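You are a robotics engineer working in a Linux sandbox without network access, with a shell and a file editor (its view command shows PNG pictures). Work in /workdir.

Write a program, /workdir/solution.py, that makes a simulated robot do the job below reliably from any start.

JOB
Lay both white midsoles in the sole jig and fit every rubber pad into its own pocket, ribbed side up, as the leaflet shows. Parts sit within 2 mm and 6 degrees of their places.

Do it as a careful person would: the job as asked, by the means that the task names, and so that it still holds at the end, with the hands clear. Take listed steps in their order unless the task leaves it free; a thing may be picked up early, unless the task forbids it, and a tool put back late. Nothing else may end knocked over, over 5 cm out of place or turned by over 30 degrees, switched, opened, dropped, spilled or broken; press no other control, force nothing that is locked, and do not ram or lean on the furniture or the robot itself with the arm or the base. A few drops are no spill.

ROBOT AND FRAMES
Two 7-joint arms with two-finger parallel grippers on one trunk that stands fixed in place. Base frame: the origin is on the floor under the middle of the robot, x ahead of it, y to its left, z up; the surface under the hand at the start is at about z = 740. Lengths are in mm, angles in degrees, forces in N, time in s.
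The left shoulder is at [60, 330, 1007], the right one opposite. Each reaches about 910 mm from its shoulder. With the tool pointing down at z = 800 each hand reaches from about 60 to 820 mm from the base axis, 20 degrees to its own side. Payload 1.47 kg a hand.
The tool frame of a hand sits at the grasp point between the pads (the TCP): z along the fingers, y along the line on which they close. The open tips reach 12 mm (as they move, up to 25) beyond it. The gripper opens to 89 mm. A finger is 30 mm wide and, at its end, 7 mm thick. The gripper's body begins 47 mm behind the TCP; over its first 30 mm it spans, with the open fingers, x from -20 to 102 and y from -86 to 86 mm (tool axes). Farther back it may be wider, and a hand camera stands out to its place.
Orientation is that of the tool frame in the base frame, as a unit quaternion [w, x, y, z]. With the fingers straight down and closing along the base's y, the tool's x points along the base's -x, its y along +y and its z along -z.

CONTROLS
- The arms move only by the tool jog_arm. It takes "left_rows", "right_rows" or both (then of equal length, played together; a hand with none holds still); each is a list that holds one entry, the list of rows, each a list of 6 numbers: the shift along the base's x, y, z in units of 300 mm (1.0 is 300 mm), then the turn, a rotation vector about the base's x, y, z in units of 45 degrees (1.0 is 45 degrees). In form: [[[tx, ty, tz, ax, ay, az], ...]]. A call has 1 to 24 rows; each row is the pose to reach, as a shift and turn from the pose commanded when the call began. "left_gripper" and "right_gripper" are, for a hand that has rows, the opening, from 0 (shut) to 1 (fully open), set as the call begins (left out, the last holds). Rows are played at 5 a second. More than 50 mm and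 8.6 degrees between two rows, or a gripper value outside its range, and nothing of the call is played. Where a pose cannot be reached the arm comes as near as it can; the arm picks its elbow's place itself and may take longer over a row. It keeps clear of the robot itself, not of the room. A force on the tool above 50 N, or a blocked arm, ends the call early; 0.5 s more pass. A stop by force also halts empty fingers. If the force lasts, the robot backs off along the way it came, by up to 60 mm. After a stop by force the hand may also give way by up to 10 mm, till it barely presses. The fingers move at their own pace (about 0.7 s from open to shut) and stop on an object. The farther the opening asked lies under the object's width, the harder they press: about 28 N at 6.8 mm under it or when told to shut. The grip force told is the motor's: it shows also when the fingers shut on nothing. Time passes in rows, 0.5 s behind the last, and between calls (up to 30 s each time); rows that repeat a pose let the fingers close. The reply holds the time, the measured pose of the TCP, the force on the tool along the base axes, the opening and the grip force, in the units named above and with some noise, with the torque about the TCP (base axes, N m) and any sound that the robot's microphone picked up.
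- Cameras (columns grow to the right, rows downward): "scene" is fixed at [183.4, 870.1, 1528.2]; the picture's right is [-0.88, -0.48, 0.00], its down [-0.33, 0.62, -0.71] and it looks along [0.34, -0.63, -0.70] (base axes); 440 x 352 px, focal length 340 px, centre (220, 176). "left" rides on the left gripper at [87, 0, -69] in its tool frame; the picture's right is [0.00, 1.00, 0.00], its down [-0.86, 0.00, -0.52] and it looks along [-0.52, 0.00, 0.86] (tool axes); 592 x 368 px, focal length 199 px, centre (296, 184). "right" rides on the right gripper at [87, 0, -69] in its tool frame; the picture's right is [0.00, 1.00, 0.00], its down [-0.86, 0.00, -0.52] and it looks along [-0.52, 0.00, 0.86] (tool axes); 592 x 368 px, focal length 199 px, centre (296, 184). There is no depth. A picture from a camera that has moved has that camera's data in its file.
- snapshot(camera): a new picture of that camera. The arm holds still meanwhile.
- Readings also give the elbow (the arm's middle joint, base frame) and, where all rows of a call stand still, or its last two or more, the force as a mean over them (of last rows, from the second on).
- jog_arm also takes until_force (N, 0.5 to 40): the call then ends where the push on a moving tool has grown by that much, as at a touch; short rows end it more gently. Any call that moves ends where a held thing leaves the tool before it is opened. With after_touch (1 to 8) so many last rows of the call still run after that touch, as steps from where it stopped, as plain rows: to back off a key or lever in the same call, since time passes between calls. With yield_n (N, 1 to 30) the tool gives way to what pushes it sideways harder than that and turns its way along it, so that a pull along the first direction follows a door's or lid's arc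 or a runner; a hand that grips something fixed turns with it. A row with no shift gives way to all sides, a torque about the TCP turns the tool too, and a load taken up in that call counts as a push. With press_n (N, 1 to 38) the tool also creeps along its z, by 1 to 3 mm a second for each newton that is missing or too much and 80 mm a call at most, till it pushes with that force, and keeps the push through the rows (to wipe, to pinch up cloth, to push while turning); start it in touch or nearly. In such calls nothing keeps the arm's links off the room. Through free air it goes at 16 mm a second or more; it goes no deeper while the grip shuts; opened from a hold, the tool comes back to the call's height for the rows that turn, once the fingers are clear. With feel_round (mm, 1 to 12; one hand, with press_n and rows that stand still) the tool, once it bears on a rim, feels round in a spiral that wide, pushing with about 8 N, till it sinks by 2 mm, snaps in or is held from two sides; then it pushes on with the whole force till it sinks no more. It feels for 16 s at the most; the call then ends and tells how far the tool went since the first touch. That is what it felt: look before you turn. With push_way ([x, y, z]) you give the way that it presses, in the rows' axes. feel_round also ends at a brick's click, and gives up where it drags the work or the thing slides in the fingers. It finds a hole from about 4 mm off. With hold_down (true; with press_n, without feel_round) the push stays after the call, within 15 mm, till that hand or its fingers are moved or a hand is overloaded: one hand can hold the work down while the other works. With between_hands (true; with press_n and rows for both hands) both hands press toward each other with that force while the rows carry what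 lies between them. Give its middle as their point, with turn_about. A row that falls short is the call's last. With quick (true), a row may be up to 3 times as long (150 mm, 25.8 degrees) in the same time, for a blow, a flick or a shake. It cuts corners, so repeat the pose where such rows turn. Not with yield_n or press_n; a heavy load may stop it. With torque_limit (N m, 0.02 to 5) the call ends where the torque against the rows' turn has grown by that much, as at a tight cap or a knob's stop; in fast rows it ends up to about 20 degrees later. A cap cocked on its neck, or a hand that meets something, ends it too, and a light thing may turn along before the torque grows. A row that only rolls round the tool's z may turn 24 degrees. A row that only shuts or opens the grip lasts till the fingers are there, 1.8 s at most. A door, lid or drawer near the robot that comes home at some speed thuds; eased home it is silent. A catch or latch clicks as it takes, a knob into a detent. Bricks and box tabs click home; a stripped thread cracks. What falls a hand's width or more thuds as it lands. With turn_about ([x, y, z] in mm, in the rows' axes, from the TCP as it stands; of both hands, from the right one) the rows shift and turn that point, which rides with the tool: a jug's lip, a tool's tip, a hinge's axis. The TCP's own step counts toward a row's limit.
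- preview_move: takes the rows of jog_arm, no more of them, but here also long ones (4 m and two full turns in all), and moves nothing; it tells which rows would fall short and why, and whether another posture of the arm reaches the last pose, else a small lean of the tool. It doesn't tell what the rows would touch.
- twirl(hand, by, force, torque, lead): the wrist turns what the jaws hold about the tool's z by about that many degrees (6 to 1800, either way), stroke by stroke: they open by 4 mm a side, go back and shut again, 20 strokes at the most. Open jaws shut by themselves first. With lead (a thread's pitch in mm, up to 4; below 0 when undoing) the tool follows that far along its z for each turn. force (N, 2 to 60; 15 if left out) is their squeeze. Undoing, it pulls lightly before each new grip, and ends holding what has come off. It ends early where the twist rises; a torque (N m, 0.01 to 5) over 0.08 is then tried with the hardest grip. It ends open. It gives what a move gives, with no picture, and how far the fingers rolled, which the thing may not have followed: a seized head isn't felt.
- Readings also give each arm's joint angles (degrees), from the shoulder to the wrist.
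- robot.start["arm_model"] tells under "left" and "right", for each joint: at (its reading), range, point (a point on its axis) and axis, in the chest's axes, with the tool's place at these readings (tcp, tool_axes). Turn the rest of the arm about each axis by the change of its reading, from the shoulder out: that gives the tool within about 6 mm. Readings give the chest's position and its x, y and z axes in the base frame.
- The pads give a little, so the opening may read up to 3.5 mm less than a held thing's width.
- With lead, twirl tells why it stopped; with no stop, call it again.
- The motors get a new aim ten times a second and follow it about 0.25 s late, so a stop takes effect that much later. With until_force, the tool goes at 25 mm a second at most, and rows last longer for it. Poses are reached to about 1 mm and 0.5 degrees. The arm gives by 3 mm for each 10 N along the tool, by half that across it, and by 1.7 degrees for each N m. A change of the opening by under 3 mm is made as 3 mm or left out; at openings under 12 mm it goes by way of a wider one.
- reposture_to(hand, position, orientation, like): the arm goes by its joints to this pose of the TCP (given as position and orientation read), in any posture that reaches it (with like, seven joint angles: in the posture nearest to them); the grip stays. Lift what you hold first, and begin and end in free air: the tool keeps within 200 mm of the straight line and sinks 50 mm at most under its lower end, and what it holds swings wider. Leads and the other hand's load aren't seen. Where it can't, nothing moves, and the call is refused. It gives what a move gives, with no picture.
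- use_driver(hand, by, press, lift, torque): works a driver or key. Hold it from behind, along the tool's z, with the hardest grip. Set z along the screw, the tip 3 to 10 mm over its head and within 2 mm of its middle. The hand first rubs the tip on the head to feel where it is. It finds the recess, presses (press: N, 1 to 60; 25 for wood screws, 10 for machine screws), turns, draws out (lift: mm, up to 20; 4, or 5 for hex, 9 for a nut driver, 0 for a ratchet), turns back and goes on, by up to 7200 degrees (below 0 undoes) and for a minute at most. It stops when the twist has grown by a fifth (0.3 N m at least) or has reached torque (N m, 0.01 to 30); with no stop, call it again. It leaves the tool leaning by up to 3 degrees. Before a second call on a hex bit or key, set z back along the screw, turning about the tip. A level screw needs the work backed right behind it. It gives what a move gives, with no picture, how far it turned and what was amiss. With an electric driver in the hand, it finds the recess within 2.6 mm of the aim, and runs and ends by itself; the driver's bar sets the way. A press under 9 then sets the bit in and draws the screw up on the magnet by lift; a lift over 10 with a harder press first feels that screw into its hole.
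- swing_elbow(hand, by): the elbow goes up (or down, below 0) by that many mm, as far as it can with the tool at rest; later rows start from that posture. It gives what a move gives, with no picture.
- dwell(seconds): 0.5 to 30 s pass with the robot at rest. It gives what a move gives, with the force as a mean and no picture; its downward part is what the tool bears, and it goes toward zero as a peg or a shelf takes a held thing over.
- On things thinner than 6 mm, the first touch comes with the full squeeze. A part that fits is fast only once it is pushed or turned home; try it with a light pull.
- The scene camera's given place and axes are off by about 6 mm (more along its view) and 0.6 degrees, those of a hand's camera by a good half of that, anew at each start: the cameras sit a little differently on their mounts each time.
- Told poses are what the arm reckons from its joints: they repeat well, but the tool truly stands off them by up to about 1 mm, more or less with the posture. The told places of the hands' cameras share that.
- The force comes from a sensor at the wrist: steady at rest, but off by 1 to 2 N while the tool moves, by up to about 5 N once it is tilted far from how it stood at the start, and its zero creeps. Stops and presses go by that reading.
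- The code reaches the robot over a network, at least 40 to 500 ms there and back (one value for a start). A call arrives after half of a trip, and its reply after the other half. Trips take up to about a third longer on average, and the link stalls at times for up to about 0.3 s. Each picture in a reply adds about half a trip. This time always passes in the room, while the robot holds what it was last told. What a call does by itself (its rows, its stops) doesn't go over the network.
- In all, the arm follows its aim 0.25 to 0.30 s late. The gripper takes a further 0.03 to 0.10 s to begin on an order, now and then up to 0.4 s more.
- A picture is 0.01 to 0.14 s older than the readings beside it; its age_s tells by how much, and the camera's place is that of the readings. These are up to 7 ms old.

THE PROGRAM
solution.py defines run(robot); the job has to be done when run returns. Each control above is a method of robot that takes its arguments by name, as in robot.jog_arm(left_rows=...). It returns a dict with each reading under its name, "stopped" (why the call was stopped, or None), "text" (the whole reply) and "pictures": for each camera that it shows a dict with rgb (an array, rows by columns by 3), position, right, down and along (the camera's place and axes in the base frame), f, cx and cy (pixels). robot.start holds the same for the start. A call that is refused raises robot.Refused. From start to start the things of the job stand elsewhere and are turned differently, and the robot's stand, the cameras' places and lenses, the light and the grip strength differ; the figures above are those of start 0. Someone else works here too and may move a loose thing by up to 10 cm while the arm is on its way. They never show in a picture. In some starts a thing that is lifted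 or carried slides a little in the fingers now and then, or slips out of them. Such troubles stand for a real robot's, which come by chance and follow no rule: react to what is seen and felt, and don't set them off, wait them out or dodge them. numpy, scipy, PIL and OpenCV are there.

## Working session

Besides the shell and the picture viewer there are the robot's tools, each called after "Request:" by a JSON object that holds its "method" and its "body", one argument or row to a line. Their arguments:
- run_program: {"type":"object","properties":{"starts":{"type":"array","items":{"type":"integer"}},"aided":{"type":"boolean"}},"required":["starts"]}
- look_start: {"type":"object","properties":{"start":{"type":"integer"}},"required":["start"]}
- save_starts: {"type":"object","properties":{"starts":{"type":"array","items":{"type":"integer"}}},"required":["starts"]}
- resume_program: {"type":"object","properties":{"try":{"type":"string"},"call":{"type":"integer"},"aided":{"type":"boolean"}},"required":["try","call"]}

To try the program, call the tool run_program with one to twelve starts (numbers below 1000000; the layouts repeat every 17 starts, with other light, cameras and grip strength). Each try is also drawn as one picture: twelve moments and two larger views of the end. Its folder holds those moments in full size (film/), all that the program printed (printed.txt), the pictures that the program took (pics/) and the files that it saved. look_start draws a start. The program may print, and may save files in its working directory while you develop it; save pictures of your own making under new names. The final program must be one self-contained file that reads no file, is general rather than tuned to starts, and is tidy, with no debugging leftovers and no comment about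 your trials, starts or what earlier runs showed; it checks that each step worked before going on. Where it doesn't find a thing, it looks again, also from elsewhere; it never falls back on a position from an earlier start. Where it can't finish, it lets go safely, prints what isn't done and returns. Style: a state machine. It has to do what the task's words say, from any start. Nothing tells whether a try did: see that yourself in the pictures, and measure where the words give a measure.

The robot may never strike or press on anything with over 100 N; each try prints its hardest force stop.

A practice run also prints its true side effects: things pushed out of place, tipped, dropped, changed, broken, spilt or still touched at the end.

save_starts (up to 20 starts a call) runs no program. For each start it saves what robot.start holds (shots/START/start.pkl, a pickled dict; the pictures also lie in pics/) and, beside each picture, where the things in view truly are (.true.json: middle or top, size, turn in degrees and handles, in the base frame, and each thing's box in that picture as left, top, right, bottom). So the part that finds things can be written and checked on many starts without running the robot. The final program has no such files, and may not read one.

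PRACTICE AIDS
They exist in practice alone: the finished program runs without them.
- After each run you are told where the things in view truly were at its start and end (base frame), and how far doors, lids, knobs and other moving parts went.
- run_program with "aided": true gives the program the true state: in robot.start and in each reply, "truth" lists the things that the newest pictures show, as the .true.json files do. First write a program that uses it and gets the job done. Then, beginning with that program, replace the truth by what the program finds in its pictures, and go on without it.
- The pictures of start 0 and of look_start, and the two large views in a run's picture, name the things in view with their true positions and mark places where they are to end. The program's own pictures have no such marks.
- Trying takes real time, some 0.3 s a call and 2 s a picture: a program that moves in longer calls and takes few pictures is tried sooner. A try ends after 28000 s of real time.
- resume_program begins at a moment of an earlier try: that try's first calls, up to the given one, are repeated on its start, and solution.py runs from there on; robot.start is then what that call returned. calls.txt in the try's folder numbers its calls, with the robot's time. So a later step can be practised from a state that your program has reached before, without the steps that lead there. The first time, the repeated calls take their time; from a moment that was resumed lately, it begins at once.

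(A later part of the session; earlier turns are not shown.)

```bash
cd /workdir && cat src/e_find.py
```

```text
# ---------------------------------------------------------------- finding things

RIBS_SHOW = 0.015  # the least strength of a pattern of ribs


def find_leaflet(views, table):
    """The middle of the leaflet's front edge, found by the dark pictures on its sheet."""
    sheet = np.array(list(product(np.arange(-200.0, 201, 13), np.arange(8.0, 240, 11))))
    ink = np.max([depth_inside(patch, sheet) for patch in LEAFLET_PATCHES], 0).clip(-3, 3)
    c, s = heading(LEAFLET_LEAN)
    model = np.column_stack([sheet[:, 0], sheet[:, 1] * c, sheet[:, 1] * s])

    def scores(view, corners, yaw):
        points = at_height(corners, table)[:, None] + model @ rotation((0, 0, yaw)).T
        colours, valid = view.sample(view.project(points))
        count = valid.sum(1, keepdims=True) + 1e-6
        a, b = ((part - (part * valid).sum(1, keepdims=True) / count) * valid for part in (-np.log(colours[..., 0]), ink))
        return (a * b).sum(1) / np.sqrt(((a * a).sum(1) + 1) * ((b * b).sum(1) + 1)) * np.sqrt(count[:, 0] / len(ink))

    centre, score = np.array([790.0, 0.0, -90.0]), 0.0
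    for spans, steps in (((170, 400, 30), (20, 20, 6)), ((24, 24, 6), (6, 6, 2)), ((6, 6, 2), (1.5, 1.5, 0.5))):
        xs, ys, yaws = (np.arange(c - span, c + span + 0.1, step) for c, span, step in zip(centre, spans, steps))
        corners = np.array(list(product(xs, ys)))
        table_of_scores = np.array([np.sort([scores(view, corners, yaw) for view in views], 0)[-2:].mean(0) for yaw in yaws])
        turn, corner = np.unravel_index(table_of_scores.argmax(), table_of_scores.shape)
        centre, score = np.r_[corners[corner], yaws[turn]], table_of_scores.max()
    return flat_place(centre, table, centre[2]), score


def sheet_before(view, z, cell, half=420):
    """The stretch of table that a camera has well in view."""
    return Sheet(view.eye[:2] + 0.5 * view.axes[2, :2] * (view.eye[2] - z), half, z, cell)


def match_part(view, shape, sheet, yaws):
    """Roughly where the jig or a midsole is on a sheet."""
    colours, valid = view.from_above(sheet)
    channel, coarse = (BLUE, 5.0) if shape.kind == 'sole' else (RED, 7.0)
    return match(np.log(colours @ channel), valid, shape, sheet, yaws, coarse)[0][1]


def find_part(view, shape, sheet, yaws, edges=None):
    """The best fit of the jig or of a midsole that lies level on a sheet."""
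    reaches = (4, 2.5, 1.5) if shape.kind == 'sole' else (9, 5, 3, 2)
    return fit_edges([view], edges or shape.edges, match_part(view, shape, sheet, yaws), (8, 8, 4, 4, 0.6, 0.6), reaches)


def share_of_table(view, sheet, taken=()):
    """Each cell's colour as a share of the colour of the bare table around it, and where that is known."""
    colours, valid = view.from_above(sheet)
    bare = valid.astype(np.uint8)
    for outline in taken:
        fill(bare, sheet.cells(grown(outline, 5)), 0)
    small = (sheet.size // 4,) * 2
    logs, bare = (cv2.resize(part, small, interpolation=cv2.INTER_AREA) for part in (np.log(colours), bare.astype(np.float32)))
    weight = bare = (bare > 0.99).astype(np.float32)
    typical = np.median(logs[bare >= bare.max()], 0)
    for sigma in (50, 35, 22):
        sigma /= 4 * sheet.cell
        table = (blur(logs * weight[..., None], sigma) + 1e-3 * typical) / (blur(weight, sigma)[..., None] + 1e-3)
        gap = logs - table
        weight = bare * (0.01 + ((gap.mean(2) > -0.12) & (np.ptp(gap, axis=2) < 0.2))).astype(np.float32)
    return colours / np.exp(cv2.resize(table, (sheet.size,) * 2)), valid


def colour_cells(share, kind):
    """Where the colour is that of this kind of pad."""
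    def split(colour):
        return np.log(colour.mean(-1)), colour / colour.mean(-1, keepdims=True)

    (light, tint), (own_light, own_tint) = split(share), split(np.array(COLOURS[kind]))
    off = np.linalg.norm(tint - own_tint, axis=-1)
    if kind == 'outer':
        return (off < 0.1) & (np.abs(light - own_light + 0.04) < 0.28)
    if kind == 'heel':
        return (off < 0.2) & (light < own_light + 0.45)
    rival = np.min([np.linalg.norm(tint - split(np.array(other))[1], axis=-1) for other in COLOURS.values()], 0)
    return (off < 0.36) & (off <= rival) & (np.abs(light - own_light) < 0.7)


def pad_blobs(view, sheet, taken, kinds=COLOURS):
    """Patches of a pad's colour and size: (kind, xy, score)."""
    share, valid = share_of_table(view, sheet, taken)
    share = blur(share, 1.8 / sheet.cell)
    bare = (np.abs(np.log(share)).max(2) < 0.33) & valid
    blobs = []
    for kind in kinds:
        cells = cv2.morphologyEx((colour_cells(share, kind) & valid).astype(np.uint8), cv2.MORPH_OPEN, np.ones((4, 4)))
        count, labels, stats, middles = cv2.connectedComponentsWithStats(cells)
        area = cv2.contourArea(shape_of(kind).outline.astype(np.float32)) / sheet.cell ** 2
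        for label in range(1, count):
            size = np.log(stats[label, cv2.CC_STAT_AREA] / area) - 0.1
            if abs(size) < 0.9:
                away = cv2.distanceTransform((labels != label).astype(np.uint8), cv2.DIST_L2, 3) * sheet.cell
                alone = bare[(away > 7) & (away < 14)].mean()
                blobs.append((kind, sheet.xy(*middles[label]), np.exp(-size ** 2) * (0.2 + 0.8 * alone ** 2)))
    return blobs


def gather_pads(blobs, table):
    """Joins the sightings from several views. What truly lies on the table is seen at one spot from everywhere."""
    things = []
    for kind, xy, score in sorted(blobs, key=lambda blob: -blob[2]):
        same = [thing for thing in things if thing.kind == kind and np.linalg.norm(thing.place[:2] - xy) < 22]
        if same:
            gap = xy - same[0].place[:2]
            score *= np.exp(-(gap @ gap) / 20 ** 2)
            same[0].place[:2] += gap * score / (same[0].score + score)
            same[0].score += score
        else:
            things.append(Thing(kind, flat_place(xy, table, 0), score=score))
    return things


def rib_direction(grooves, offsets, where=1):
    """The yaw (up to half a turn) of the ribs around the middle of a sheet, and how strongly they show."""
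    window = where * np.exp(-(offsets ** 2).sum(2) / (2 * 9.0 ** 2))
    shade = ((grooves - np.average(grooves, weights=window)) * window / window.sum()).ravel()
    yaws = np.arange(0.0, 180, 2)
    phases = offsets.reshape(-1, 2) @ np.array([heading(yaw + 90) for yaw in yaws]).T / GROOVE_PITCH
    strength = np.abs(shade @ np.exp(2j * np.pi * phases))
    return yaws[strength.argmax()], strength.max()


def grooves_on(view, kind, place):
    """The thin dark lines on top of a pad that lies level about there: a sheet, their depth, and where it is valid."""
    sheet = Sheet(place, shape_of(kind).radius + 12, place[2] + PAD_HEIGHT, 0.7)
    colours, valid = view.from_above(sheet)
    image = blur(np.log(colours @ shape_of(kind).vivid), 0.7).astype(np.float32)
    filled = cv2.morphologyEx(image, cv2.MORPH_CLOSE, cv2.getStructuringElement(cv2.MORPH_ELLIPSE, (7, 7)))
    return sheet, valid * (image - filled), valid


def identify_pad(view, kind, near):
    """Which of the pair lies there, and how: the readings (side, fit), the best first, and how its ribs show."""
    sheet, grooves, valid = grooves_on(view, kind, near)
    yaw, ribs = rib_direction(grooves, sheet.points()[..., :2] - near[:2])
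    readings = []
    for side in SIDES if kind not in ALIKE else (1,):
        shape = shape_of(kind, side)
        for _, place in match(grooves, valid, shape, sheet, (yaw, yaw - 180), 3.0):
            fits = [fit_edges([view], [shape.rim, shape.ribs], shifted(place, (along, 0), 0), (3, 3, 0, 4, 0, 0),
                              (2, 1.5, 1)) for along in (-2, 0, 2)]
            readings.append((side, min(fits, key=lambda fit: fit.misfit)))
    return sorted(readings, key=lambda reading: reading[1].misfit), ribs


class Finder:
    """Finds a part that is astray, in pictures taken from several sides of where it is believed to be."""

    def __init__(self, room, thing):
        self.room, self.thing, self.views = room, thing, []
        self.sheet = Sheet(thing.place, 150, room.table, 1.5)
        self.relief = room.relief(self.sheet, thing)
        self.near = np.r_[thing.place[:2], self.sheet.values(self.relief, thing.place[None])[0] + 8]

    def add(self, view):
        room, thing = self.room, self.thing
        room.hide_fitted(view, [thing.kind])
        for other in (*room.loose, *room.lookalikes):
            if other.kind == thing.kind and other is not thing:
                view.hide(other.solid)
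        if room.leaflet is not None:
            view.hide(room.leaflet_solid())
        self.views.append(view)

    def lies_level(self):
        """Whether the part lies flat on the bare table, either way up; its place is then set exactly so."""
        thing, table = self.thing, self.room.table
        outline = at_height(along_outline(grown(thing.shape.outline, -1), 3)[0], thing.shape.height / 2)
        level = (abs(attitude(thing.place)[2, 2]) > 0.75 and thing.shape.middle(thing.place)[2] < table + thing.shape.height / 2 + 4
                 and self.sheet.values(self.relief, to_world(thing.place, outline)).max() < table + 1)
        if level:
            if tilt_of(thing.place) > 90:
                thing.read_as_overturned()
            thing.place = flat_place(thing.shape.middle(thing.place), table, thing.place[3])
        return level


class SoleFinder(Finder):
    height = 210

    def right_side_up(self):
        return tilt_of(self.thing.place) < 45

    def find(self):
        thing = self.thing
        starts = [match_part(view, thing.shape, Sheet(self.near, 240, self.room.table + top, 2.5), range(0, 360, 5))
                  for view in self.views for top in (20, 32, 44)]
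        fit = max((fit_edges(self.views, thing.shape.edges, start, (8, 8, 8, 4, 8, 8), (10, 7, 5, 3, 2, 1.5))
                   for start in starts), key=lambda fit: fit.quality * min(fit.count, 500))
        if fit.quality > 0.6:
            thing.place = fit.place
            thing.astray = not self.lies_level()
        return fit.quality > 0.6


class PadFinder(Finder):
    height = 150

    def __init__(self, room, thing):
        super().__init__(room, thing)
        self.sheet.z, self.likenesses = blur(self.relief, 4) + 8, []
        self.floor = cv2.erode(self.relief, np.ones((3, 3))) - 0.5

    def add(self, view):
        """Takes in a picture, and moves `near` to where a patch of the pad's colour shows best in all so far."""
        super().add(view)
        self.likenesses.append(self.likeness(view))
        points = self.sheet.points()
        mean = np.mean([cv2.remap(image, view.project(points).astype(np.float32), None, cv2.INTER_LINEAR)
                        for view, image in zip(self.views, self.likenesses)], 0)
        _, most, _, (column, row) = cv2.minMaxLoc(blur(mean, 4) - 0.5 * (blur(mean, 16) + 1))
        if most > -0.2:
            self.near = points[row, column]

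    def likeness(self, view):
        """For each pixel: 1 where it has the pad's colour, -1 where not, 0 where it is hidden."""
        kind, (colours, valid) = self.thing.kind, view.from_above(self.sheet, 75)
        share = blur(view.rgb + 1, 0.8) / np.median(colours[valid & (self.relief < self.room.table + 1)], 0)
        cells = colour_cells(share, kind)
        if kind == 'outer':
            off = [np.ptp(np.log(share / colour), axis=2) for colour in (COLOURS[kind], PLATE_COLOUR, SOLE_COLOUR)]
            cells &= np.argmin(off, 0) == 0
        cells = cv2.morphologyEx(cells.astype(np.float32), cv2.MORPH_OPEN, np.ones((3, 3)))
        return np.clip(6 * (blur(cells, 1.2) - 0.2), -1, 1) * view.free

    def rate(self, shape, sums, middles, axes):
        """For many poses at once: the likeness summed over the silhouettes, less a fine for sinking into things,
        and the area of the silhouettes. `sums` are the likenesses summed along the rows."""
        rim, normals = along_outline(shape.outline, 3)
        around, up = middles[:, None] + rim @ axes[:, :, :2].transpose(0, 2, 1), axes[:, None, :, 2] * shape.height
        inside = area = 0
        for view, total in zip(self.views, sums):
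            eyes = np.einsum('nj,njk->nk', view.eye - middles, axes)
            facing = eyes[:, :2] @ normals.T > (rim * normals).sum(1)
            levels = np.where(facing == (eyes[:, 2:] > 0), -0.5, 0.45)
            columns, rows = np.moveaxis(view.project(around + levels[..., None] * up), 2, 0)
            steps = (np.roll(rows, -1, 1) - np.roll(rows, 1, 1)) / 2
            steps *= np.sign((columns * steps).sum(1, keepdims=True))
            area += (columns * steps).sum(1)
            inside += (map_coordinates(total, (rows, columns - 0.5), order=1, mode='nearest') * steps).sum(1)
        skin = np.hstack([around - up / 2, around + up / 2, (around + middles[:, None] - up)[:, ::2] / 2])
        sunk = np.clip(self.sheet.values(self.floor, skin) - skin[..., 2], 0, 5).mean(1)
        return inside - 0.7 * sunk * area, area

    def fit(self, shape):
        """The pad's place, and what share of its silhouettes has its colour.

        Many random poses are tried, and the best of them are improved by ever smaller random steps.
        """
        random, first, kept, brood = np.random.default_rng(0), 4000, 24, 30
        sums = [np.cumsum(image, 1, float) for image in self.likenesses]
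        sums = [total - total[:, [int(np.clip(view.project(self.near)[0], 0, total.shape[1] - 1))]]
                for view, total in zip(self.views, sums)]
        tilts = random.normal(size=(first, 3)) * (1, 1, 0) * random.choice((0.1, 0.4, 1.0), (first, 1))
        yaws = random.uniform(0, 2 * np.pi, (first, 1)) * (0, 0, 1)
        axes = (Rotation.from_rotvec(tilts) * Rotation.from_rotvec(yaws)).as_matrix()
        middles = self.near + random.normal(size=(first, 3)) * (4, 4, 6)
        best = np.argsort(-self.rate(shape, sums, middles, axes)[0])[:kept]
        for step in np.geomspace(3, 0.3, 30):
            noise = random.normal(size=(kept * brood, 6)) * step
            noise[::brood] = 0
            middles = np.repeat(middles[best], brood, 0) + noise[:, :3]
            axes = Rotation.from_rotvec(4 * noise[:, 3:], degrees=True).as_matrix() @ np.repeat(axes[best], brood, 0)
            score, area = self.rate(shape, sums, middles, axes)
            best = score.reshape(kept, brood).argmax(1) + brood * np.arange(kept)
        top = score.argmax()
        return shape.place_around(middles[top], axes[top]), (1 + score[top] / area[top]) / 2, score[top]

    def right_side_up(self):
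        """Whether ribs show on the upper face of the pad, which lies about level."""
        thing, strengths = self.thing, []
        for view in self.views:
            sheet, grooves, _ = grooves_on(view, thing.kind, thing.place)
            face = np.zeros(grooves.shape, np.uint8)
            fill(face, sheet.cells(thing.shape.footprint(thing.place)), 1)
            face = cv2.erode(face, np.ones((9, 9)))
            strengths.append(rib_direction(grooves, sheet.points()[..., :2] - thing.place[:2], face)[1])
        return max(strengths) > RIBS_SHOW / 2

    def find(self):
        thing = self.thing
        place, share, _, side = max(((*self.fit(shape_of(thing.kind, side)), side)
                                     for side in ((1,) if thing.kind in ALIKE else SIDES)), key=lambda fit: fit[2])
        if share < 0.7:
            return False
        believed, thing.place, thing.side = attitude(thing.place)[:, 2], place, side
        if not self.lies_level():
            if attitude(place)[:, 2] @ believed < 0:
                thing.read_as_overturned()
        elif self.right_side_up():
            thing.astray = False
        else:
            thing.read_as_overturned()
        return True


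def pocket_filled(view, kind, side, sole):
    """Whether a pocket shows its pad's colour rather than its own."""
    def colour(place, points):
        colours, valid = view.sample(view.project(to_world(place, points))[None])
        return np.log(np.median(colours[valid] if valid.any() else colours[0], 0))

    pad = shape_of(kind, side)
    inside = colour(sole, at_height(pad.seat + 0.6 * along_outline(pad.outline, 2)[0], SOLE_HEIGHT + 3))
    white = colour(sole, at_height(along_outline(grown(shape_of('sole', side).outline, -2.3), 3)[0], SOLE_HEIGHT))
    share = inside - white + np.log(SOLE_COLOUR)
    own, empty = (np.ptp(gap) + 0.15 * abs(gap.mean()) for gap in share - np.log([COLOURS[kind], POCKET_COLOUR]))
    return own < empty


def calibrate_mount(views, places, table):
    """How a camera sits on its mount, from pictures of the jig taken with the wrist turned different ways.

    Returns the mount, the jig's place and the typical gap in pixels that is left.
    """
    shape, views = shape_of('jig'), [copy(view) for view in views]
    traces = [view.trace(shape.lines.values(), place, 1.5) for view, place in zip(views, places)]

    def gaps(guess):
        jig, parts = flat_place(guess[6:], table, guess[8]), []
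        for view, (points, pixels, across, weight, *_) in zip(views, traces):
            view.eye, view.axes = view.camera(guess[:6])
            parts.append(((view.project(to_world(jig, points)) - pixels) * across).sum(1) * np.sqrt(weight))
        return np.concatenate([*parts, guess[:6] / (2, 2, 4, 0.4, 0.4, 0.4)])

    result = least_squares(gaps, np.r_[np.zeros(6), places[0][:2], places[0][3]], loss='soft_l1', f_scale=0.7)
    return result.x[:6], flat_place(result.x[6:], table, result.x[8]), float(np.median(np.abs(result.fun)))
```

```bash
cd /workdir && cat src/f_plan.py; cat dbg.py drops.py build.py
```

```text
# ---------------------------------------------------------------- planning a move

SEAT_DEPTHS = {'sole': 12.0, 'flex': 3.3}  # how far down the fingers reach; a pad's pocket leaves them 4.5
PAD_SEAT_DEPTH, FIRM_DEPTH = 4.5, 8.0
SHIFT_COST = 3.0
PITCHES = (0, -8, 8, -16, 16, -24, 24)
QUARTER_TURNS = {35: -55, -55: 35}  # the pitch of the hand before and after it stands a pad on edge or lays it flat

Plan = namedtuple('Plan', 'hold goal side')  # side is None where the part is only shifted on the table


class Hold(namedtuple('Hold', 'arm shape grip flip pitch depth')):
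    """A way to take a part: flip turns the hand round, pitch leans it about the line on which the fingers close."""

    @property
    def opening(self):
        return min(self.grip.width + 12, FULL_OPENING)

    def pose(self, place):
        yaw = place[3] + self.grip.line - 90 + self.flip
        pose = Pose(np.zeros(3), yaw, self.pitch * heading(yaw))
        face = pose.world(FINGER_FACE + (0, 0, tip_length(self.grip.width)))
        lowest = face[:, 2].min()
        middle = face[face[:, 2] < lowest + self.depth, :2].mean(0)
        xy = place[:2] + turned(self.grip.point, place[3]) - middle
        return self.arm.unwound(pose.moved(*xy, self.shape.solid(place)[:, 2].max() - self.depth - lowest))


class Load:
    """A part as it sits between the fingers."""

    def __init__(self, shape, place, pose):
        self.shape = shape
        self.origin, self.axes = (place[:3] - pose.xyz) @ pose.axes, pose.axes.T @ attitude(place)
        self.points = (shape.solid(place) - pose.xyz) @ pose.axes

    def place(self, pose):
        return place_from(pose.world(self.origin), pose.axes @ self.axes)

    def pose(self, place, tilt):
        axes = rotation((tilt[1], -tilt[0], 0)) @ attitude(place) @ self.axes.T
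        return pose_from(place[:3] - axes @ self.origin, axes, 0.0)


def workable(room, arm, pose, opening, load=NO_LOAD, spare=0.0):
    """Whether the hand can take this pose, and come straight down to it."""
    return all(min(arm.slack(at)) >= spare and room.clear(at, opening, load)
               for at in (pose, room.lifted(pose, opening, load)))


def putting_pose(room, arm, load, place, opening, spare=0.0):
    """The pose that brings the load to a place, and by how much the load has to tilt for the arm to reach."""
    for tilt in (0, 1.5, 3, 4.5, 6, 8, 10):
        pose = arm.unwound(load.pose(place, tilt * heading(arm.outward(place))))
        if workable(room, arm, pose, opening, load.points, spare):
            return pose, tilt
    return None, np.inf


def picking_cost(room, thing, hold):
    pose = hold.pose(thing.place)
    if not workable(room, hold.arm, pose, hold.opening, spare=3):
        return np.inf
    return 2.0 * thing.failures(hold.grip) + 0.8 * max(0.0, 3 - room.finger_gap(pose, hold.opening, thing))


def seatings(room, arms, thing):
    """The holds with which a part can go into a seat, the easiest first: (cost, plan)."""
    shape, found = thing.shape, []
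    sides = room.open_sides(thing.kind) if thing.kind in ALIKE else [thing.side]
    for side, arm, flip, pitch in product(sides, arms, (0, 180), PITCHES):
        hold = Hold(arm, shape, shape.grips[0], flip, pitch, SEAT_DEPTHS.get(thing.kind, PAD_SEAT_DEPTH))
        seat = room.seat(thing.kind, side)
        pose, tilt = putting_pose(room, arm, Load(shape, seat, hold.pose(seat)), seat, hold.opening, spare=3)
        if pose is not None:
            winding = abs(arm.side * (pose.yaw - arm.outward(seat)) - 180)
            cost = (0.3 * abs(pitch) + tilt) * (2 if thing.kind == 'flex' else 1)
            found.append((cost + 0.004 * apart(thing.place, seat)[0] + 0.003 * winding, Plan(hold, seat, side)))
    return sorted(found, key=lambda option: option[0])


def shifting_goal(room, thing, hold, load, place, then=None):
    """A free place near `place`, and tilted like it, where a load can be laid to be taken up with another hold."""
    arm, spots = hold.arm, room.free_spots(thing.shape.radius + 24, thing)
    for spot in spots[np.argsort(np.linalg.norm(spots - place[:2], axis=1))]:
        for turn in sorted(range(-175, 176, 25), key=abs):
            goal = np.r_[spot, 0, place[3] + arm.outward(spot) - arm.outward(place) + turn, place[4:]]
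            pose = load.pose(goal, (0, 0))
            goal[2] = room.table - min(thing.shape.solid(goal)[:, 2].min(), pose.xyz[2] - pose.overhang(hold.grip.width))
            if (workable(room, arm, arm.unwound(pose.moved(z=goal[2])), hold.opening, spare=15)
                    and (then is None or workable(room, then.arm, then.pose(goal), then.opening, spare=15))):
                return goal
    return None


def plan_shift(room, thing, holds, then=None):
    """A move to a free place with the cheapest of the holds (cost, hold) that allows one."""
    for cost, hold in sorted(holds, key=lambda option: option[0])[:6]:
        load = Load(thing.shape, thing.place, hold.pose(thing.place))
        goal = shifting_goal(room, thing, hold, load, thing.place, then) if cost < np.inf else None
        if goal is not None:
            return Plan(hold, goal, None)
    return None


def plan_move(room, arms, thing):
    """Takes a part straight to its seat if it lies well for that, or else to a place where it does."""
    options = seatings(room, arms, thing)
    if not options:
        return None
    cost, direct = min(((cost + picking_cost(room, thing, plan.hold), plan) for cost, plan in options),
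                       key=lambda option: option[0])
    if cost <= options[0][0] + SHIFT_COST:
        return direct
    shape, shifts = thing.shape, []
    depth = SEAT_DEPTHS['sole'] if thing.kind == 'sole' else FIRM_DEPTH
    for pitch in range(0, 56, 5):
        for arm, grip, flip, sign in product(arms, shape.grips, (0, 180), (-1, 1)[:1 + (pitch > 0)]):
            hold = Hold(arm, shape, grip, flip, sign * pitch, depth)
            extra = 0.1 * pitch + (0 if grip is shape.grips[0] else 1 + 0.02 * grip.width + 0.15 * grip.skew)
            shifts.append((extra + picking_cost(room, thing, hold), hold))
        if min(option[0] for option in shifts) < 0.1 * pitch:
            break
    return plan_shift(room, thing, shifts, options[0][1].hold) or (direct if cost < np.inf else None)


class Rescue:
    """Plans how a part that is astray gets back onto the table, and right side up."""

    def __init__(self, room, arms, thing):
        self.room, self.arms, self.thing, self.place = room, arms, thing, thing.place
        shape, rim = thing.shape, along_outline(thing.shape.outline, 1.2)[0]
        self.walls = to_world(self.place, np.vstack([at_height(rim, z) for z in np.linspace(0, shape.height - RIB_HEIGHT, 5)]))
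        self.middle = shape.middle(self.place)
        self.sheet = Sheet(self.middle, 110, room.table, 0.5)
        self.relief = cv2.dilate(room.relief(self.sheet, thing), np.ones((7, 7)))

    def plan(self):
        rolls = self.quarter_turns() if tilt_of(self.place) > 55 else []
        for _, hold, load, after in rolls:
            if workable(self.room, hold.arm, hold.pose(self.place), hold.opening, spare=3):
                goal = shifting_goal(self.room, self.thing, hold, load, after)
                if goal is not None:
                    return Plan(hold, goal, None)
        holds = []
        for pitch in (*PITCHES, -32, 32, -42, -52):
            if min((cost for cost, _ in holds), default=np.inf) > 1 + 0.15 * abs(pitch):
                holds += [(cost + 0.15 * abs(pitch), hold) for cost, hold in self.holds(range(0, 180, 6), pitch)
                          if workable(self.room, hold.arm, hold.pose(self.place), hold.opening, spare=3)]
        return plan_shift(self.room, self.thing, holds, rolls[0][1] if rolls else None)

    def holds(self, lines, pitch):
        """The holds that close along these lines, each as deep as the things around allow: (cost, hold)."""
        for line, offset in product(lines, (0, -6, 6, -12, 12)):
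            across, along = turned(self.walls[:, :2] - self.middle[:2], -line).T
            across = across[np.abs(along - offset) < 18]
            if np.ptp(across) > FULL_OPENING - 8:
                continue
            point = self.middle[:2] + turned([(across.min() + across.max()) / 2, offset], line)
            grip = Grip(turned(point - self.place[:2], -self.place[3]), line - self.place[3], np.ptp(across), 0.0)
            for flip in (0, 180):
                hold = Hold(self.arms[0], self.thing.shape, grip, flip, pitch, min(np.ptp(self.walls[:, 2]) + 2, 22))
                for _ in range(2):
                    points = hold.pose(self.place).world(np.vstack([finger_points(grip.width), finger_points(hold.opening)]))
                    lack = max(0.0, (self.sheet.values(self.relief, points) + 0.8 - points[:, 2]).max())
                    hold = hold._replace(depth=max(hold.depth - lack, 0.5))
                cost = self.flaw(hold) + 2.0 * self.thing.failures(grip)
                if cost < 25:
                    for arm in self.arms:
                        yield cost + 0.002 * np.linalg.norm(point - arm.shoulder[:2]), hold._replace(arm=arm)

    def flaw(self, hold):
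        """How poor a hold is: shallow, on slanting walls, on spots that do not face each other, or off centre."""
        pose, width = hold.pose(self.place), hold.grip.width
        x, y, z = ((self.walls - pose.xyz) @ pose.axes - (0, 0, tip_length(width))).T
        between, near = (np.abs(x) < 13) & (z < -1.5), (np.abs(x) < 21) & (z < 4)
        if between.sum() < 10:
            return np.inf
        spots = [np.column_stack([x, z])[between & (way > way[between].max() - 0.8)] for way in (y, -y)]
        skew = bearing((np.ptp(y[between]), cdist(*spots).min()))
        bite = min(-spot[:, 1].min() for spot in spots)
        off_centre = abs(np.vstack(spots)[:, 0].mean() - x.mean())
        return 0.2 * skew + np.ptp(y[near]) - np.ptp(y[between]) + max(0.0, 7 - bite) + 0.05 * off_centre

    def quarter_turns(self):
        """Ways to bring a pad's ribs a quarter turn nearer to the top, the best first: (cost, hold, load, place after)."""
        shape, axes, found = self.thing.shape, attitude(self.place), []
        straight_side = axes[:, :2] @ heading(shape.grips[0].line + 90)
        line = bearing(straight_side) if tilt_of(self.place) > 135 else bearing(axes[:, 2]) + 90
        for pitch, then in QUARTER_TURNS.items():
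            for cost, hold in self.holds([line], pitch):
                pose = hold.pose(self.place)
                load, rolled = Load(shape, self.place, pose), pose._replace(lean=then * heading(pose.yaw))
                after, walls = load.place(rolled), rolled.world((self.walls - pose.xyz) @ pose.axes)
                base = walls[walls[:, 2] < walls[:, 2].min() + 1, :2] @ heading(line)
                fall = max(0.0, walls[:, 2].min() - rolled.xyz[2] + rolled.overhang(hold.grip.width))
                if tilt_of(after) < tilt_of(self.place) - 45:
                    found.append((cost + 0.4 * fall + 0.3 * max(0.0, 18 - np.ptp(base)), hold, load, after))
        return sorted(found, key=lambda option: option[0])


# ---- development harness
import pickle, sys, time, traceback
_LOG = []
_fit_edges = fit_edges
def _r(x, n=1): return np.round(x, n).tolist()
def fit_edges(views, edges, start, *a, **k):
    f = _fit_edges(views, edges, start, *a, **k)
    who = sys._getframe(1).f_code.co_name
    if who in ('fit_beds', 'refit_sole', 'fit_held', 'shows_seated', 'approach'):
        print('     fit', who, 'q', round(f.quality, 2), 'n', f.count, 'mis', round(f.misfit, 2), 'd', _r(f.place - np.array(start)))
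        _LOG.append(dict(kind='fit', who=who, state=_J[0].state, part=_J[0].thing and _J[0].thing.kind, fit=tuple(f), start=np.array(start), shot=_J[0].shots - 1))
    return f
_J = [None]; _HOOK = []
class Spy:
    def __init__(s, robot): s.r = robot; s.start = robot.start; s.last = robot.start; s.Refused = robot.Refused; s.n = 0
    def __getattr__(s, name):
        def call(**k):
            j = _J[0]
            if _HOOK and name == 'jog_arm':
                r = _HOOK[0](s, j, k)
                if r: return r
            r = getattr(s.r, name)(**k); s.n += 1
            if name == 'snapshot':
                j.shots += 1; a = j.arm
                if j.shots == 1: print('     keys', list(r))
                if j.state in ('grip', 'aim', 'check', 'recover') and j.thing and r.get('truth'):
                    at = j.load.place(a.pose) if j.load else j.thing.place
                    ts = [t for t in r['truth'] if j.thing.kind in t['name'] and 'jig' not in t['name']]
                    if ts:
                        t = min(ts, key=lambda t: np.linalg.norm(np.array(t['centre']) - at[:3]))
                        print('     truth', t['name'], 'off', _r(np.array(t['centre']) - at[:3] - (0, 0, j.thing.shape.height / 2)), 'tilt', t['tilt'], 'z', t['foot_top_z'])
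                _LOG.append(dict(kind='shot', state=j.state, hand=k['camera'], pic=r['pictures'][k['camera']], mount=a.mount, call=s.n, told=(a.pose.world(a.eye), a.lens @ a.pose.axes.T), truth=r.get('truth'),
                                 reply={q: v for q, v in a.reply.items() if q not in ('pictures', 'truth', 'text', 'arm_model')},
                                 thing=j.thing and (j.thing.kind, j.thing.side, j.thing.place.copy()), load=j.load and j.load.place(a.pose),
                                 jig=j.room.jig, soles=dict(j.room.soles), fitted=set(j.room.fitted), side=j.plan and j.plan.side, table=j.room.table,
                                 loose=[(t.kind, t.side, t.place.copy(), t is j.thing) for t in j.room.loose], leaflet=j.room.leaflet, lookalikes=[(t.kind, t.place.copy()) for t in j.room.lookalikes]))
            else:
                s.last = r
                if r['stopped'] and 'until_force' not in k: print('     STOP', name, r['stopped'])
                if 'until_force' in k:
                    h = j.arm.name; print('     touch', _r(r[h + '_position'], 2), 'f', _r(r[h + '_wrist_force']), 'w', r[h + '_gripper_width'], '' if r['stopped'] else 'NONE')
                if name != 'jog_arm': print('     ', name)
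            return r
        return call
def _wrap_state(name):
    f = getattr(Job, name)
    def g(self):
        self.state = name
        extra = ''
        if name in ('approach', 'rescue'):
            h = self.plan.hold; extra = f'{self.thing.kind} {self.thing.side} at {_r(self.thing.place)} {h.arm.name} line {h.grip.line:.0f} w {h.grip.width:.1f} flip {h.flip} pitch {h.pitch} depth {h.depth:.1f} -> {self.plan.side} {_r(self.plan.goal)}'
        if name == 'insert':
            seat = self.room.seat(self.thing.kind, self.plan.side); p, t = putting_pose(self.room, self.arm, self.load, seat, self.arm.opening)
            extra = f'want {p and _r(p.xyz, 2)} tilt {t} w {self.arm.opening}'
        if name == 'choose' and self.tries.get('said') != self.tries['surveys', None]:
            self.tries['said'] = self.tries['surveys', None]
            extra = f'table {self.room.table:.2f} jig {self.room.jig is not None and _r(self.room.jig[:4])} leaflet {self.room.leaflet is not None and _r(self.room.leaflet[:4])} ' + str([(t.kind, round(float(t.score), 1), _r(t.place[:2], 0)) for t in self.room.loose])
        print(f'[{self.robot.n} t={self.robot.last["t"]:.0f}] {name} {extra}')
        return f(self)
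    g.__name__ = name
    setattr(Job, name, g)
for _n in 'start survey calibrate take_stock choose locate gauge_bed search approach grip carry lay_down aim insert check recover inspect finish rescue'.split():
    if hasattr(Job, _n): _wrap_state(_n)
def _wrap_find(C):
    f = C.find
    def g(self):
        t0 = time.time(); ok = f(self); t = self.thing; m = t.shape.middle(t.place)
        ts = [x for l in _LOG[-8:] if l['kind'] == 'shot' and l['state'] == 'search' for x in l['truth'] or [] if t.kind in x['name'] and 'jig' not in x['name']][::-1]
        tr = min(ts, key=lambda x: round(np.linalg.norm(np.array(x['centre']) - m) / 10)) if ts else None
        print(f"found {t.kind} {ok} astray {t.astray} at {_r(m, 0)} tilt {tilt_of(t.place):.0f} in {time.time() - t0:.0f}s; truth", tr and (_r(np.array(tr['centre']) - m, 0), tr['tilt']))
        return ok
    C.find = g
_wrap_find(PadFinder); _wrap_find(SoleFinder)
_print = print
_OUT = None
def print(*a, **k):
    k.pop('file', None); _print(*a, file=_OUT, **k); _OUT.flush()
    t = str(a[0]) if a else ''
    if not t.startswith((' ', '[')) and not t.endswith('is in'): _print(f'[{_J[0].robot.n}]', *a, **k)
def run(robot):
    global _OUT; _OUT = open('full.txt', 'w')
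    j = Job(Spy(robot)); j.shots = 0; _J[0] = j
    try: j.run()
    except Exception: print(traceback.format_exc())
    pickle.dump(_LOG, open('log.pkl', 'wb'))


# ---- development only: lets go of a carried part on the way
_RNG = np.random.default_rng(int(time.time())); _DROPS = Counter()
def _drop(s, j, k):
    key = j.arm.name + '_rows'
    if j.state != 'carry' or not j.load or key not in k or j.plan.side is None: return None
    rows = k[key][0]; pts = j.arm.aim.xyz + 300 * np.array(rows)[:, :3]
    near = [i for i, p in enumerate(pts) if np.abs(turned(p[:2] - j.room.jig[:2], -j.room.jig[3])).max() < 150 and i > 0]
    if len(rows) < 4 or not near or _DROPS[j.thing.kind] >= 2 or _RNG.random() > 0.75: return None
    _DROPS[j.thing.kind] += 1
    i = int(_RNG.choice(near))
    s.r.jog_arm(**{key: [rows[:i]]}); s.n += 2
    base = np.array(rows[i - 1])
    more = [(np.array(r) - base).tolist() for r in rows[i:i + 3]]
    more = [[*r[:3], 0, 0, 0] for r in more]
    r = s.r.jog_arm(**{key: [more], j.arm.name + '_gripper': min(1.0, (j.arm.opening + 14) / 88.9)})
    s.last = r; r = dict(r); r['stopped'] = 'INJECTED'
    return r
_HOOK.append(_drop)
import sys,glob
parts=sorted(glob.glob('/workdir/src/[a-h]_*.py'))
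core=''.join(open(p).read() for p in parts)
open('/workdir/core.py','w').write(core)
if len(sys.argv)>1:
    extra=''.join(open(p).read() for p in sys.argv[1:] if p!='final')
    open('/workdir/solution.py','w').write(core+extra)
```

```bash
cd /workdir && sed -n 1,330p src/g_job.py
```

```text
# ---------------------------------------------------------------- the job

SURVEY_SPOTS, SURVEY_HEIGHT = ((375, 100), (635, 100), (665, 420), (395, 420)), 295.0
PARKING_SPOT, PARKING_HEIGHT = (480.0, 470.0), 210.0
NUDGES = ((0, 0), (1.3, 0), (-1.3, 0), (0, 1.2), (0, -1.2))
PADS = ORDER[1:]
LIMITS = {'surveys': 14, 'calibrations': 6, 'inspections': 5, 'setbacks': 60, 'goes at one kind of part': 30}


class Setback(Exception):
    """A step has not worked, but the job can go on."""


class GiveUp(Exception):
    """The job cannot be finished."""


class Job:
    """The state machine: each state is a method that returns the next one.

    survey > calibrate > take_stock > choose > locate > approach > grip > carry > aim > insert > check > choose ...
    A part that lies badly for its seat goes from carry to lay_down and is taken up anew. A setback leads to recover.
    When all parts are in, choose > inspect > finish.
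    """

    def __init__(self, robot):
        self.robot, self.room = robot, Room()
        self.arms = [Arm(robot, name) for name in ('left', 'right')]
        self.arm, self.parked, self.uncalibrated = self.arms[0], set(), list(self.arms)
        self.survey_views, self.decoys, self.dropped, self.tries = [], [], set(), Counter()
        self.thing = self.plan = self.load = None
        self.grip_width, self.balks, self.survey_due = 0.0, 0, True

    def run(self):
        state = self.start
        while state:
            try:
                state = state()
            except (Setback, self.robot.Refused) as trouble:
                print(f'{state.__name__}: {trouble}')
                state = self.recover
            except GiveUp as trouble:
                print(f'Giving up: {trouble}')
                state = self.finish

    def count(self, what, of=None):
        self.tries[what, of] += 1
        if self.tries[what, of] > LIMITS[what]:
            raise GiveUp(f'too many {what}')
        return self.tries[what, of]

    # ------------------------------------------------------------ moving and looking

    @property
    def carried(self):
        return self.load.points if self.load else NO_LOAD

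    def move(self, *goals, opening=None):
        why = self.arm.move(*goals, opening=opening)
        if why:
            raise Setback(f'the {self.arm.name} hand stopped on its way ({why})')

    def rise(self):
        self.move(self.room.lifted(self.arm.aim, self.arm.opening, self.carried))

    def travel(self, goal, opening=None):
        arm = self.arm
        self.parked.discard(arm)
        if arm.swivel > 70 and not arm.wound_up:
            arm.raise_elbow()
        way = self.room.route(arm, goal, max(arm.opening, opening or 0), self.carried)
        if way is None:
            raise Setback(f'no way for the {arm.name} hand')
        self.move(*way, opening=opening)

    def park(self):
        arm = self.arm
        if arm not in self.parked:
            spot = np.r_[np.multiply(PARKING_SPOT, (1, arm.side)), self.room.table + PARKING_HEIGHT]
            turn = np.clip(arm.side * (arm.aim.yaw - arm.outward(spot)), 40, 320)
            self.travel(upright(spot, arm.outward(spot) + arm.side * turn))
            if arm.wound_up:
                arm.reposture()
            self.parked.add(arm)

    def use(self, arm):
        """Makes this the working arm; the other one gets out of its way."""
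        for self.arm in sorted(self.arms, key=lambda other: other is arm):
            if self.arm is not arm or arm.wound_up:
                self.park()

    def best_sight(self, target, height, ahead, arms=None, about_yaw=0.0, leeway=180):
        """The arm that gets the best view of the target, and its pose for that."""
        options = []
        for arm in arms or self.arms:
            yaws = arm.outward(target) + arm.side * np.arange(30, 331, 30)
            pose, cost = self.room.sight(arm, target, height, ahead, yaws[np.abs(wrap(yaws - about_yaw)) <= leeway])
            options.append((cost + (0 if arm is self.arm else 25), arm, pose))
        return min(options, key=lambda option: option[0])[1:]

    def look_from(self, arm, pose):
        if pose is None:
            raise Setback('no hand can get a view')
        self.use(arm)
        self.travel(pose, FULL_OPENING)
        return arm.look()

    def look_at(self, *args, **options):
        return self.look_from(*self.best_sight(*args, **options))

    def feel_height(self, xy, z, force):
        """The height of a surface that should be near z, felt with the shut fingers."""
        arm = self.arm
        poses = (Pose(np.r_[xy, z], arm.aim.yaw, lean * heading(arm.outward(xy))) for lean in range(0, 31, 3))
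        poses = (pose.moved(*(pose.xyz - pose.world((0, 0, tip_length(0))))[:2], pose.overhang(0)) for pose in poses)
        pose = next((pose for pose in map(arm.unwound, poses) if workable(self.room, arm, pose, 0)), None)
        if pose is None:
            raise Setback('a surface to be felt is out of reach')
        self.travel(pose.moved(z=13), 0)
        arm.touch(pose.moved(z=-9), force)
        height = arm.pose.xyz[2] - arm.pose.overhang(0)
        self.rise()
        return height

    def fit_beds(self, view):
        """The jig's place, by the lines around its empty beds."""
        lines = [shape_of('jig').lines[side] for side in self.room.open_sides('sole')]
        return fit_edges([view], lines, self.room.jig, (3, 3, 0, 2, 0, 0), (6, 3, 1.5))

    def sole_edges(self, side):
        sole = shape_of('sole', side)
        return [sole.rim, *(lip for kind, lip in sole.lips.items() if (kind, side) not in self.room.fitted)]

    def refit_sole(self, view, side):
        """Measures a midsole in the jig anew; tells whether it is still where it was."""
        view = copy(view)
        self.room.hide_fitted(view, PADS)
        fit = fit_edges([view], self.sole_edges(side), self.room.soles[side], (2, 2, 0, 1, 0, 0), (3.5, 2, 1.5))
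        if fit.quality > 0.6:
            self.room.soles[side] = fit.place
        return fit.quality > 0.6

    def fit_held(self, place):
        """Looks how the part sits in the fingers. The jaws square up a pad, which leaves one way for it to be off."""
        thing, view = self.thing, self.arm.look()
        spread = (1.5, 0.1, 0, 0.1, 0, 0) if thing.kind != 'sole' else (1.5, 1.5, 1.5, 2, 1, 1) if self.load else (1.5, 1.5, 0, 2, 0, 0)
        return view, fit_edges([view], thing.shape.edges, place, spread, (2.5, 1.5, 1), self.arm.pose.yaw)

    def look_again(self, why):
        """What is known of the table does not hold any more."""
        self.survey_due = True
        return Setback(why)

    # ------------------------------------------------------------ getting to know the table

    def start(self):
        for self.arm in self.arms:
            self.move(self.arm.aim.at_z(max(self.arm.aim.xyz[2], self.room.table + SURVEY_HEIGHT)))
        return self.survey

    def survey(self):
        """Pictures of the whole table from above, each time from somewhat other spots; finds leaflet and jig."""
        room, again = self.room, self.count('surveys') - 1
        aside = 25 * heading(135 * again)
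        self.survey_views = []
        for arm in self.arms:
            self.use(arm)
            for spot in SURVEY_SPOTS:
                xyz = np.r_[(spot + aside) * (1, arm.side), room.table + SURVEY_HEIGHT]
                self.travel(upright(xyz, arm.outward(xyz) + arm.side * 25), FULL_OPENING)
                self.survey_views.append((arm, arm.look()))
        self.place_leaflet()
        self.place_jig()
        self.survey_due = False
        return self.calibrate

    def place_leaflet(self):
        place, score = find_leaflet([view for _, view in self.survey_views if view.eye[0] > 480], self.room.table)
        if score > 0.4:
            self.room.leaflet = place

    def place_jig(self):
        """Finds the jig by the lines on it or, once those are covered, by a midsole that lies in it."""
        room, side = self.room, next(iter(self.room.soles), None)
        for _, view in sorted(self.survey_views, key=lambda pair: abs(pair[1].eye[1])):
            if side is None:
                shape = shape_of('jig')
                fit = find_part(view, shape, sheet_before(view, room.table + JIG_HEIGHT, 2.5), range(0, 360, 4))
            else:
                shape = shape_of('sole', side)
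                sheet = Sheet(room.soles[side], 280, room.table + JIG_HEIGHT + SOLE_HEIGHT, 2.5)
                fit = find_part(view, shape, sheet, room.jig[3] + np.arange(-44, 45, 4), self.sole_edges(side))
            if fit.quality > 0.7 and fit.count > (150 if side is None else 150):
                place = flat_place(shifted(fit.place, -shape.seat, 0), room.table, fit.place[3])
                if side is None or max(apart(place, room.jig)) > 3:
                    room.jig = place
                    room.soles = {side: room.seat('sole', side) for side in room.soles}
                room.middle = room.jig if room.middle is None else room.middle
                return
        raise self.look_again('the jig is not to be seen')

    def calibrate(self):
        """Finds how one hand's camera sits on its mount, with the empty jig as the gauge."""
        if not self.uncalibrated:
            return self.take_stock
        self.count('calibrations')
        room, arm, jig = self.room, self.uncalibrated[-1], shape_of('jig')
        self.use(arm)
        views, places = [], []
        for turn in (40, 130, 230, 320):
            middle = room.jig[:3] + (0, 0, JIG_HEIGHT)
            pose, _ = room.sight(arm, middle, 190, 60, [arm.outward(middle) + arm.side * turn])
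            if pose is not None:
                self.travel(pose, FULL_OPENING)
                views.append(arm.look())
                places.append(fit_edges(views[-1:], jig.edges, room.jig, (9, 9, 6, 4, 0.7, 0.7), (12, 6, 3, 2, 1.5)))
        if len(views) < 3 or min(fit.quality for fit in places) < 0.7:
            raise self.look_again('the jig is not where it was seen')
        places = [fit.place for fit in places]
        _, room.jig, gap = calibrate_mount(views, places, room.table)
        if gap > 0.45:
            raise self.look_again('the pictures of the jig do not agree')
        table = self.feel_height(shifted(room.jig, (0, -17), 0)[:2], room.table + JIG_HEIGHT + 4, 2) - JIG_HEIGHT
        if abs(table - room.table) > 3.5:
            raise self.look_again('the jig is not where it was seen')
        room.table = table if len(self.uncalibrated) == 2 else (table + room.table) / 2
        arm.mount, room.jig, _ = calibrate_mount(views, places, table)
        room.jig[2] = room.table
        self.uncalibrated.pop()
        return self.calibrate

    def take_stock(self):
        """Finds the loose midsoles and pads in the survey's pictures."""
        room, views = self.room, [view for _, view in self.survey_views]
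        for arm, view in self.survey_views:
            view.eye, view.axes = view.camera(arm.mount)
        self.place_leaflet()
        for view in views:
            room.hide_fitted(view, PADS)
            if room.leaflet is not None:
                view.hide(room.leaflet_solid(), 3)
        room.loose = [sole for side in room.open_sides('sole') for sole in self.loose_sole(views, side)]
        room.loose += self.loose_pads(views)
        return self.choose

    def loose_sole(self, views, side):
        """The midsole for this side, as a list of one or none. One that has fallen may be a poor fit."""
        room, found = self.room, []
        for view in sorted(views, key=lambda view: abs(view.eye[1])):
            fit = find_part(view, shape_of('sole', side), sheet_before(view, room.table + SOLE_HEIGHT, 2.5), range(0, 360, 5))
            sole = Thing('sole', flat_place(fit.place, room.table, fit.place[3]), side, fit.quality * (fit.count > 250))
            sole.astray = 'sole' in self.dropped
            if sole.score > 0.78:
                return [sole]
            found += [sole] if sole.astray else []
        return sorted(found, key=lambda sole: -sole.score)[:1]

    def loose_pads(self, views):
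        """Of each kind, as many of the likeliest patches as pads are still missing."""
        room, chosen = self.room, []
        taken = [shape_of('jig').footprint(room.jig), *(sole.shape.footprint(sole.place) for sole in room.loose)]
        pads = gather_pads([blob for view in views for blob in
                            pad_blobs(view, sheet_before(view, room.table + 6, 2.0), taken)], room.table)
        real = [pad for pad in pads if pad.score > 1]
        for pad in pads:
            xy = pad.place[None, :2]
            pad.score *= max(np.exp(-max(0.0, apart(pad.place, room.middle)[0] - 440) / 45), 0.05) * (xy[0, 0] > 205)
            pad.score *= 0.3 ** sum(gap_outside(outline, xy)[0] < 12 for outline in taken)
            pad.score *= 0.3 ** sum(pad.is_like(other) for other in self.decoys)
            pad.astray = pad.kind in self.dropped and not any(pad.is_like(other) for other in room.lookalikes)
        for kind in PADS:
            best = sorted((pad for pad in pads if pad.kind == kind and pad.score > 0.03), key=lambda pad: -pad.score)
            chosen += best[:len(room.open_sides(kind))]
        if not self.dropped:
            room.lookalikes = [pad for pad in real if pad not in chosen]
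        return chosen

    # ------------------------------------------------------------ one part

    def choose(self):
        """Takes the next part in the leaflet's order."""
        if self.survey_due:
            return self.survey
        kind = next((kind for kind in ORDER if self.room.open_sides(kind)), None)
        if kind is None:
            return self.inspect
        things = [thing for thing in self.room.loose if thing.kind == kind]
        if not things:
            return self.survey
        self.count('goes at one kind of part', kind)
        last = self.thing.place if self.thing else self.room.jig
        self.thing = min(things, key=lambda thing: apart(thing.place, last)[0])
        return self.search if self.thing.astray else self.locate

    def locate(self):
        """Looks at the part from near by and plans its move."""
        thing = self.thing
        if not (self.locate_sole() if thing.kind == 'sole' else self.locate_pad()):
            self.decoys.append(thing)
            raise self.look_again(f'no {thing.kind} where one was expected')
        self.plan = plan_move(self.room, self.arms, thing)
        if self.plan is None:
            raise self.look_again(f'no way to take the {thing.kind}')
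        return self.gauge_bed if thing.kind == 'sole' and self.plan.side else self.approach

    def locate_sole(self):
        thing, top = self.thing, self.thing.place[:3] + (0, 0, SOLE_HEIGHT)
        fit = find_part(self.look_at(top, 170, 65), thing.shape, Sheet(top, 220, top[2], 2.0), range(0, 360, 5))
        if fit.quality > 0.78:
            thing.place = flat_place(fit.place, self.room.table, fit.place[3])
        return fit.quality > 0.78

    def locate_pad(self):
        """Tells which of the pair it is and which way it points, from more than one side if that is a close call."""
        thing, room = self.thing, self.room
        misfits, fits, yaw, leeway = Counter(), {}, 0.0, 180
        for _ in range(3):
            view = self.look_at(thing.place[:3] + (0, 0, PAD_HEIGHT), 120, 20, about_yaw=yaw, leeway=leeway)
            room.hide_fitted(view, PADS)
            readings, ribs = identify_pad(view, thing.kind, thing.place)
            if ribs < RIBS_SHOW or readings[0][1].quality < 0.6:
                break
            yaw, leeway = self.arm.aim.yaw + 135, 62
            for side, fit in readings:
                key = next((key for key in fits if key[0] == side and abs(wrap(key[1] - fit.place[3])) < 90),
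                           (side, fit.place[3]))
                misfits[key] += fit.misfit
                fits[key] = min(fit, fits.get(key, fit), key=lambda one: one.misfit)
```

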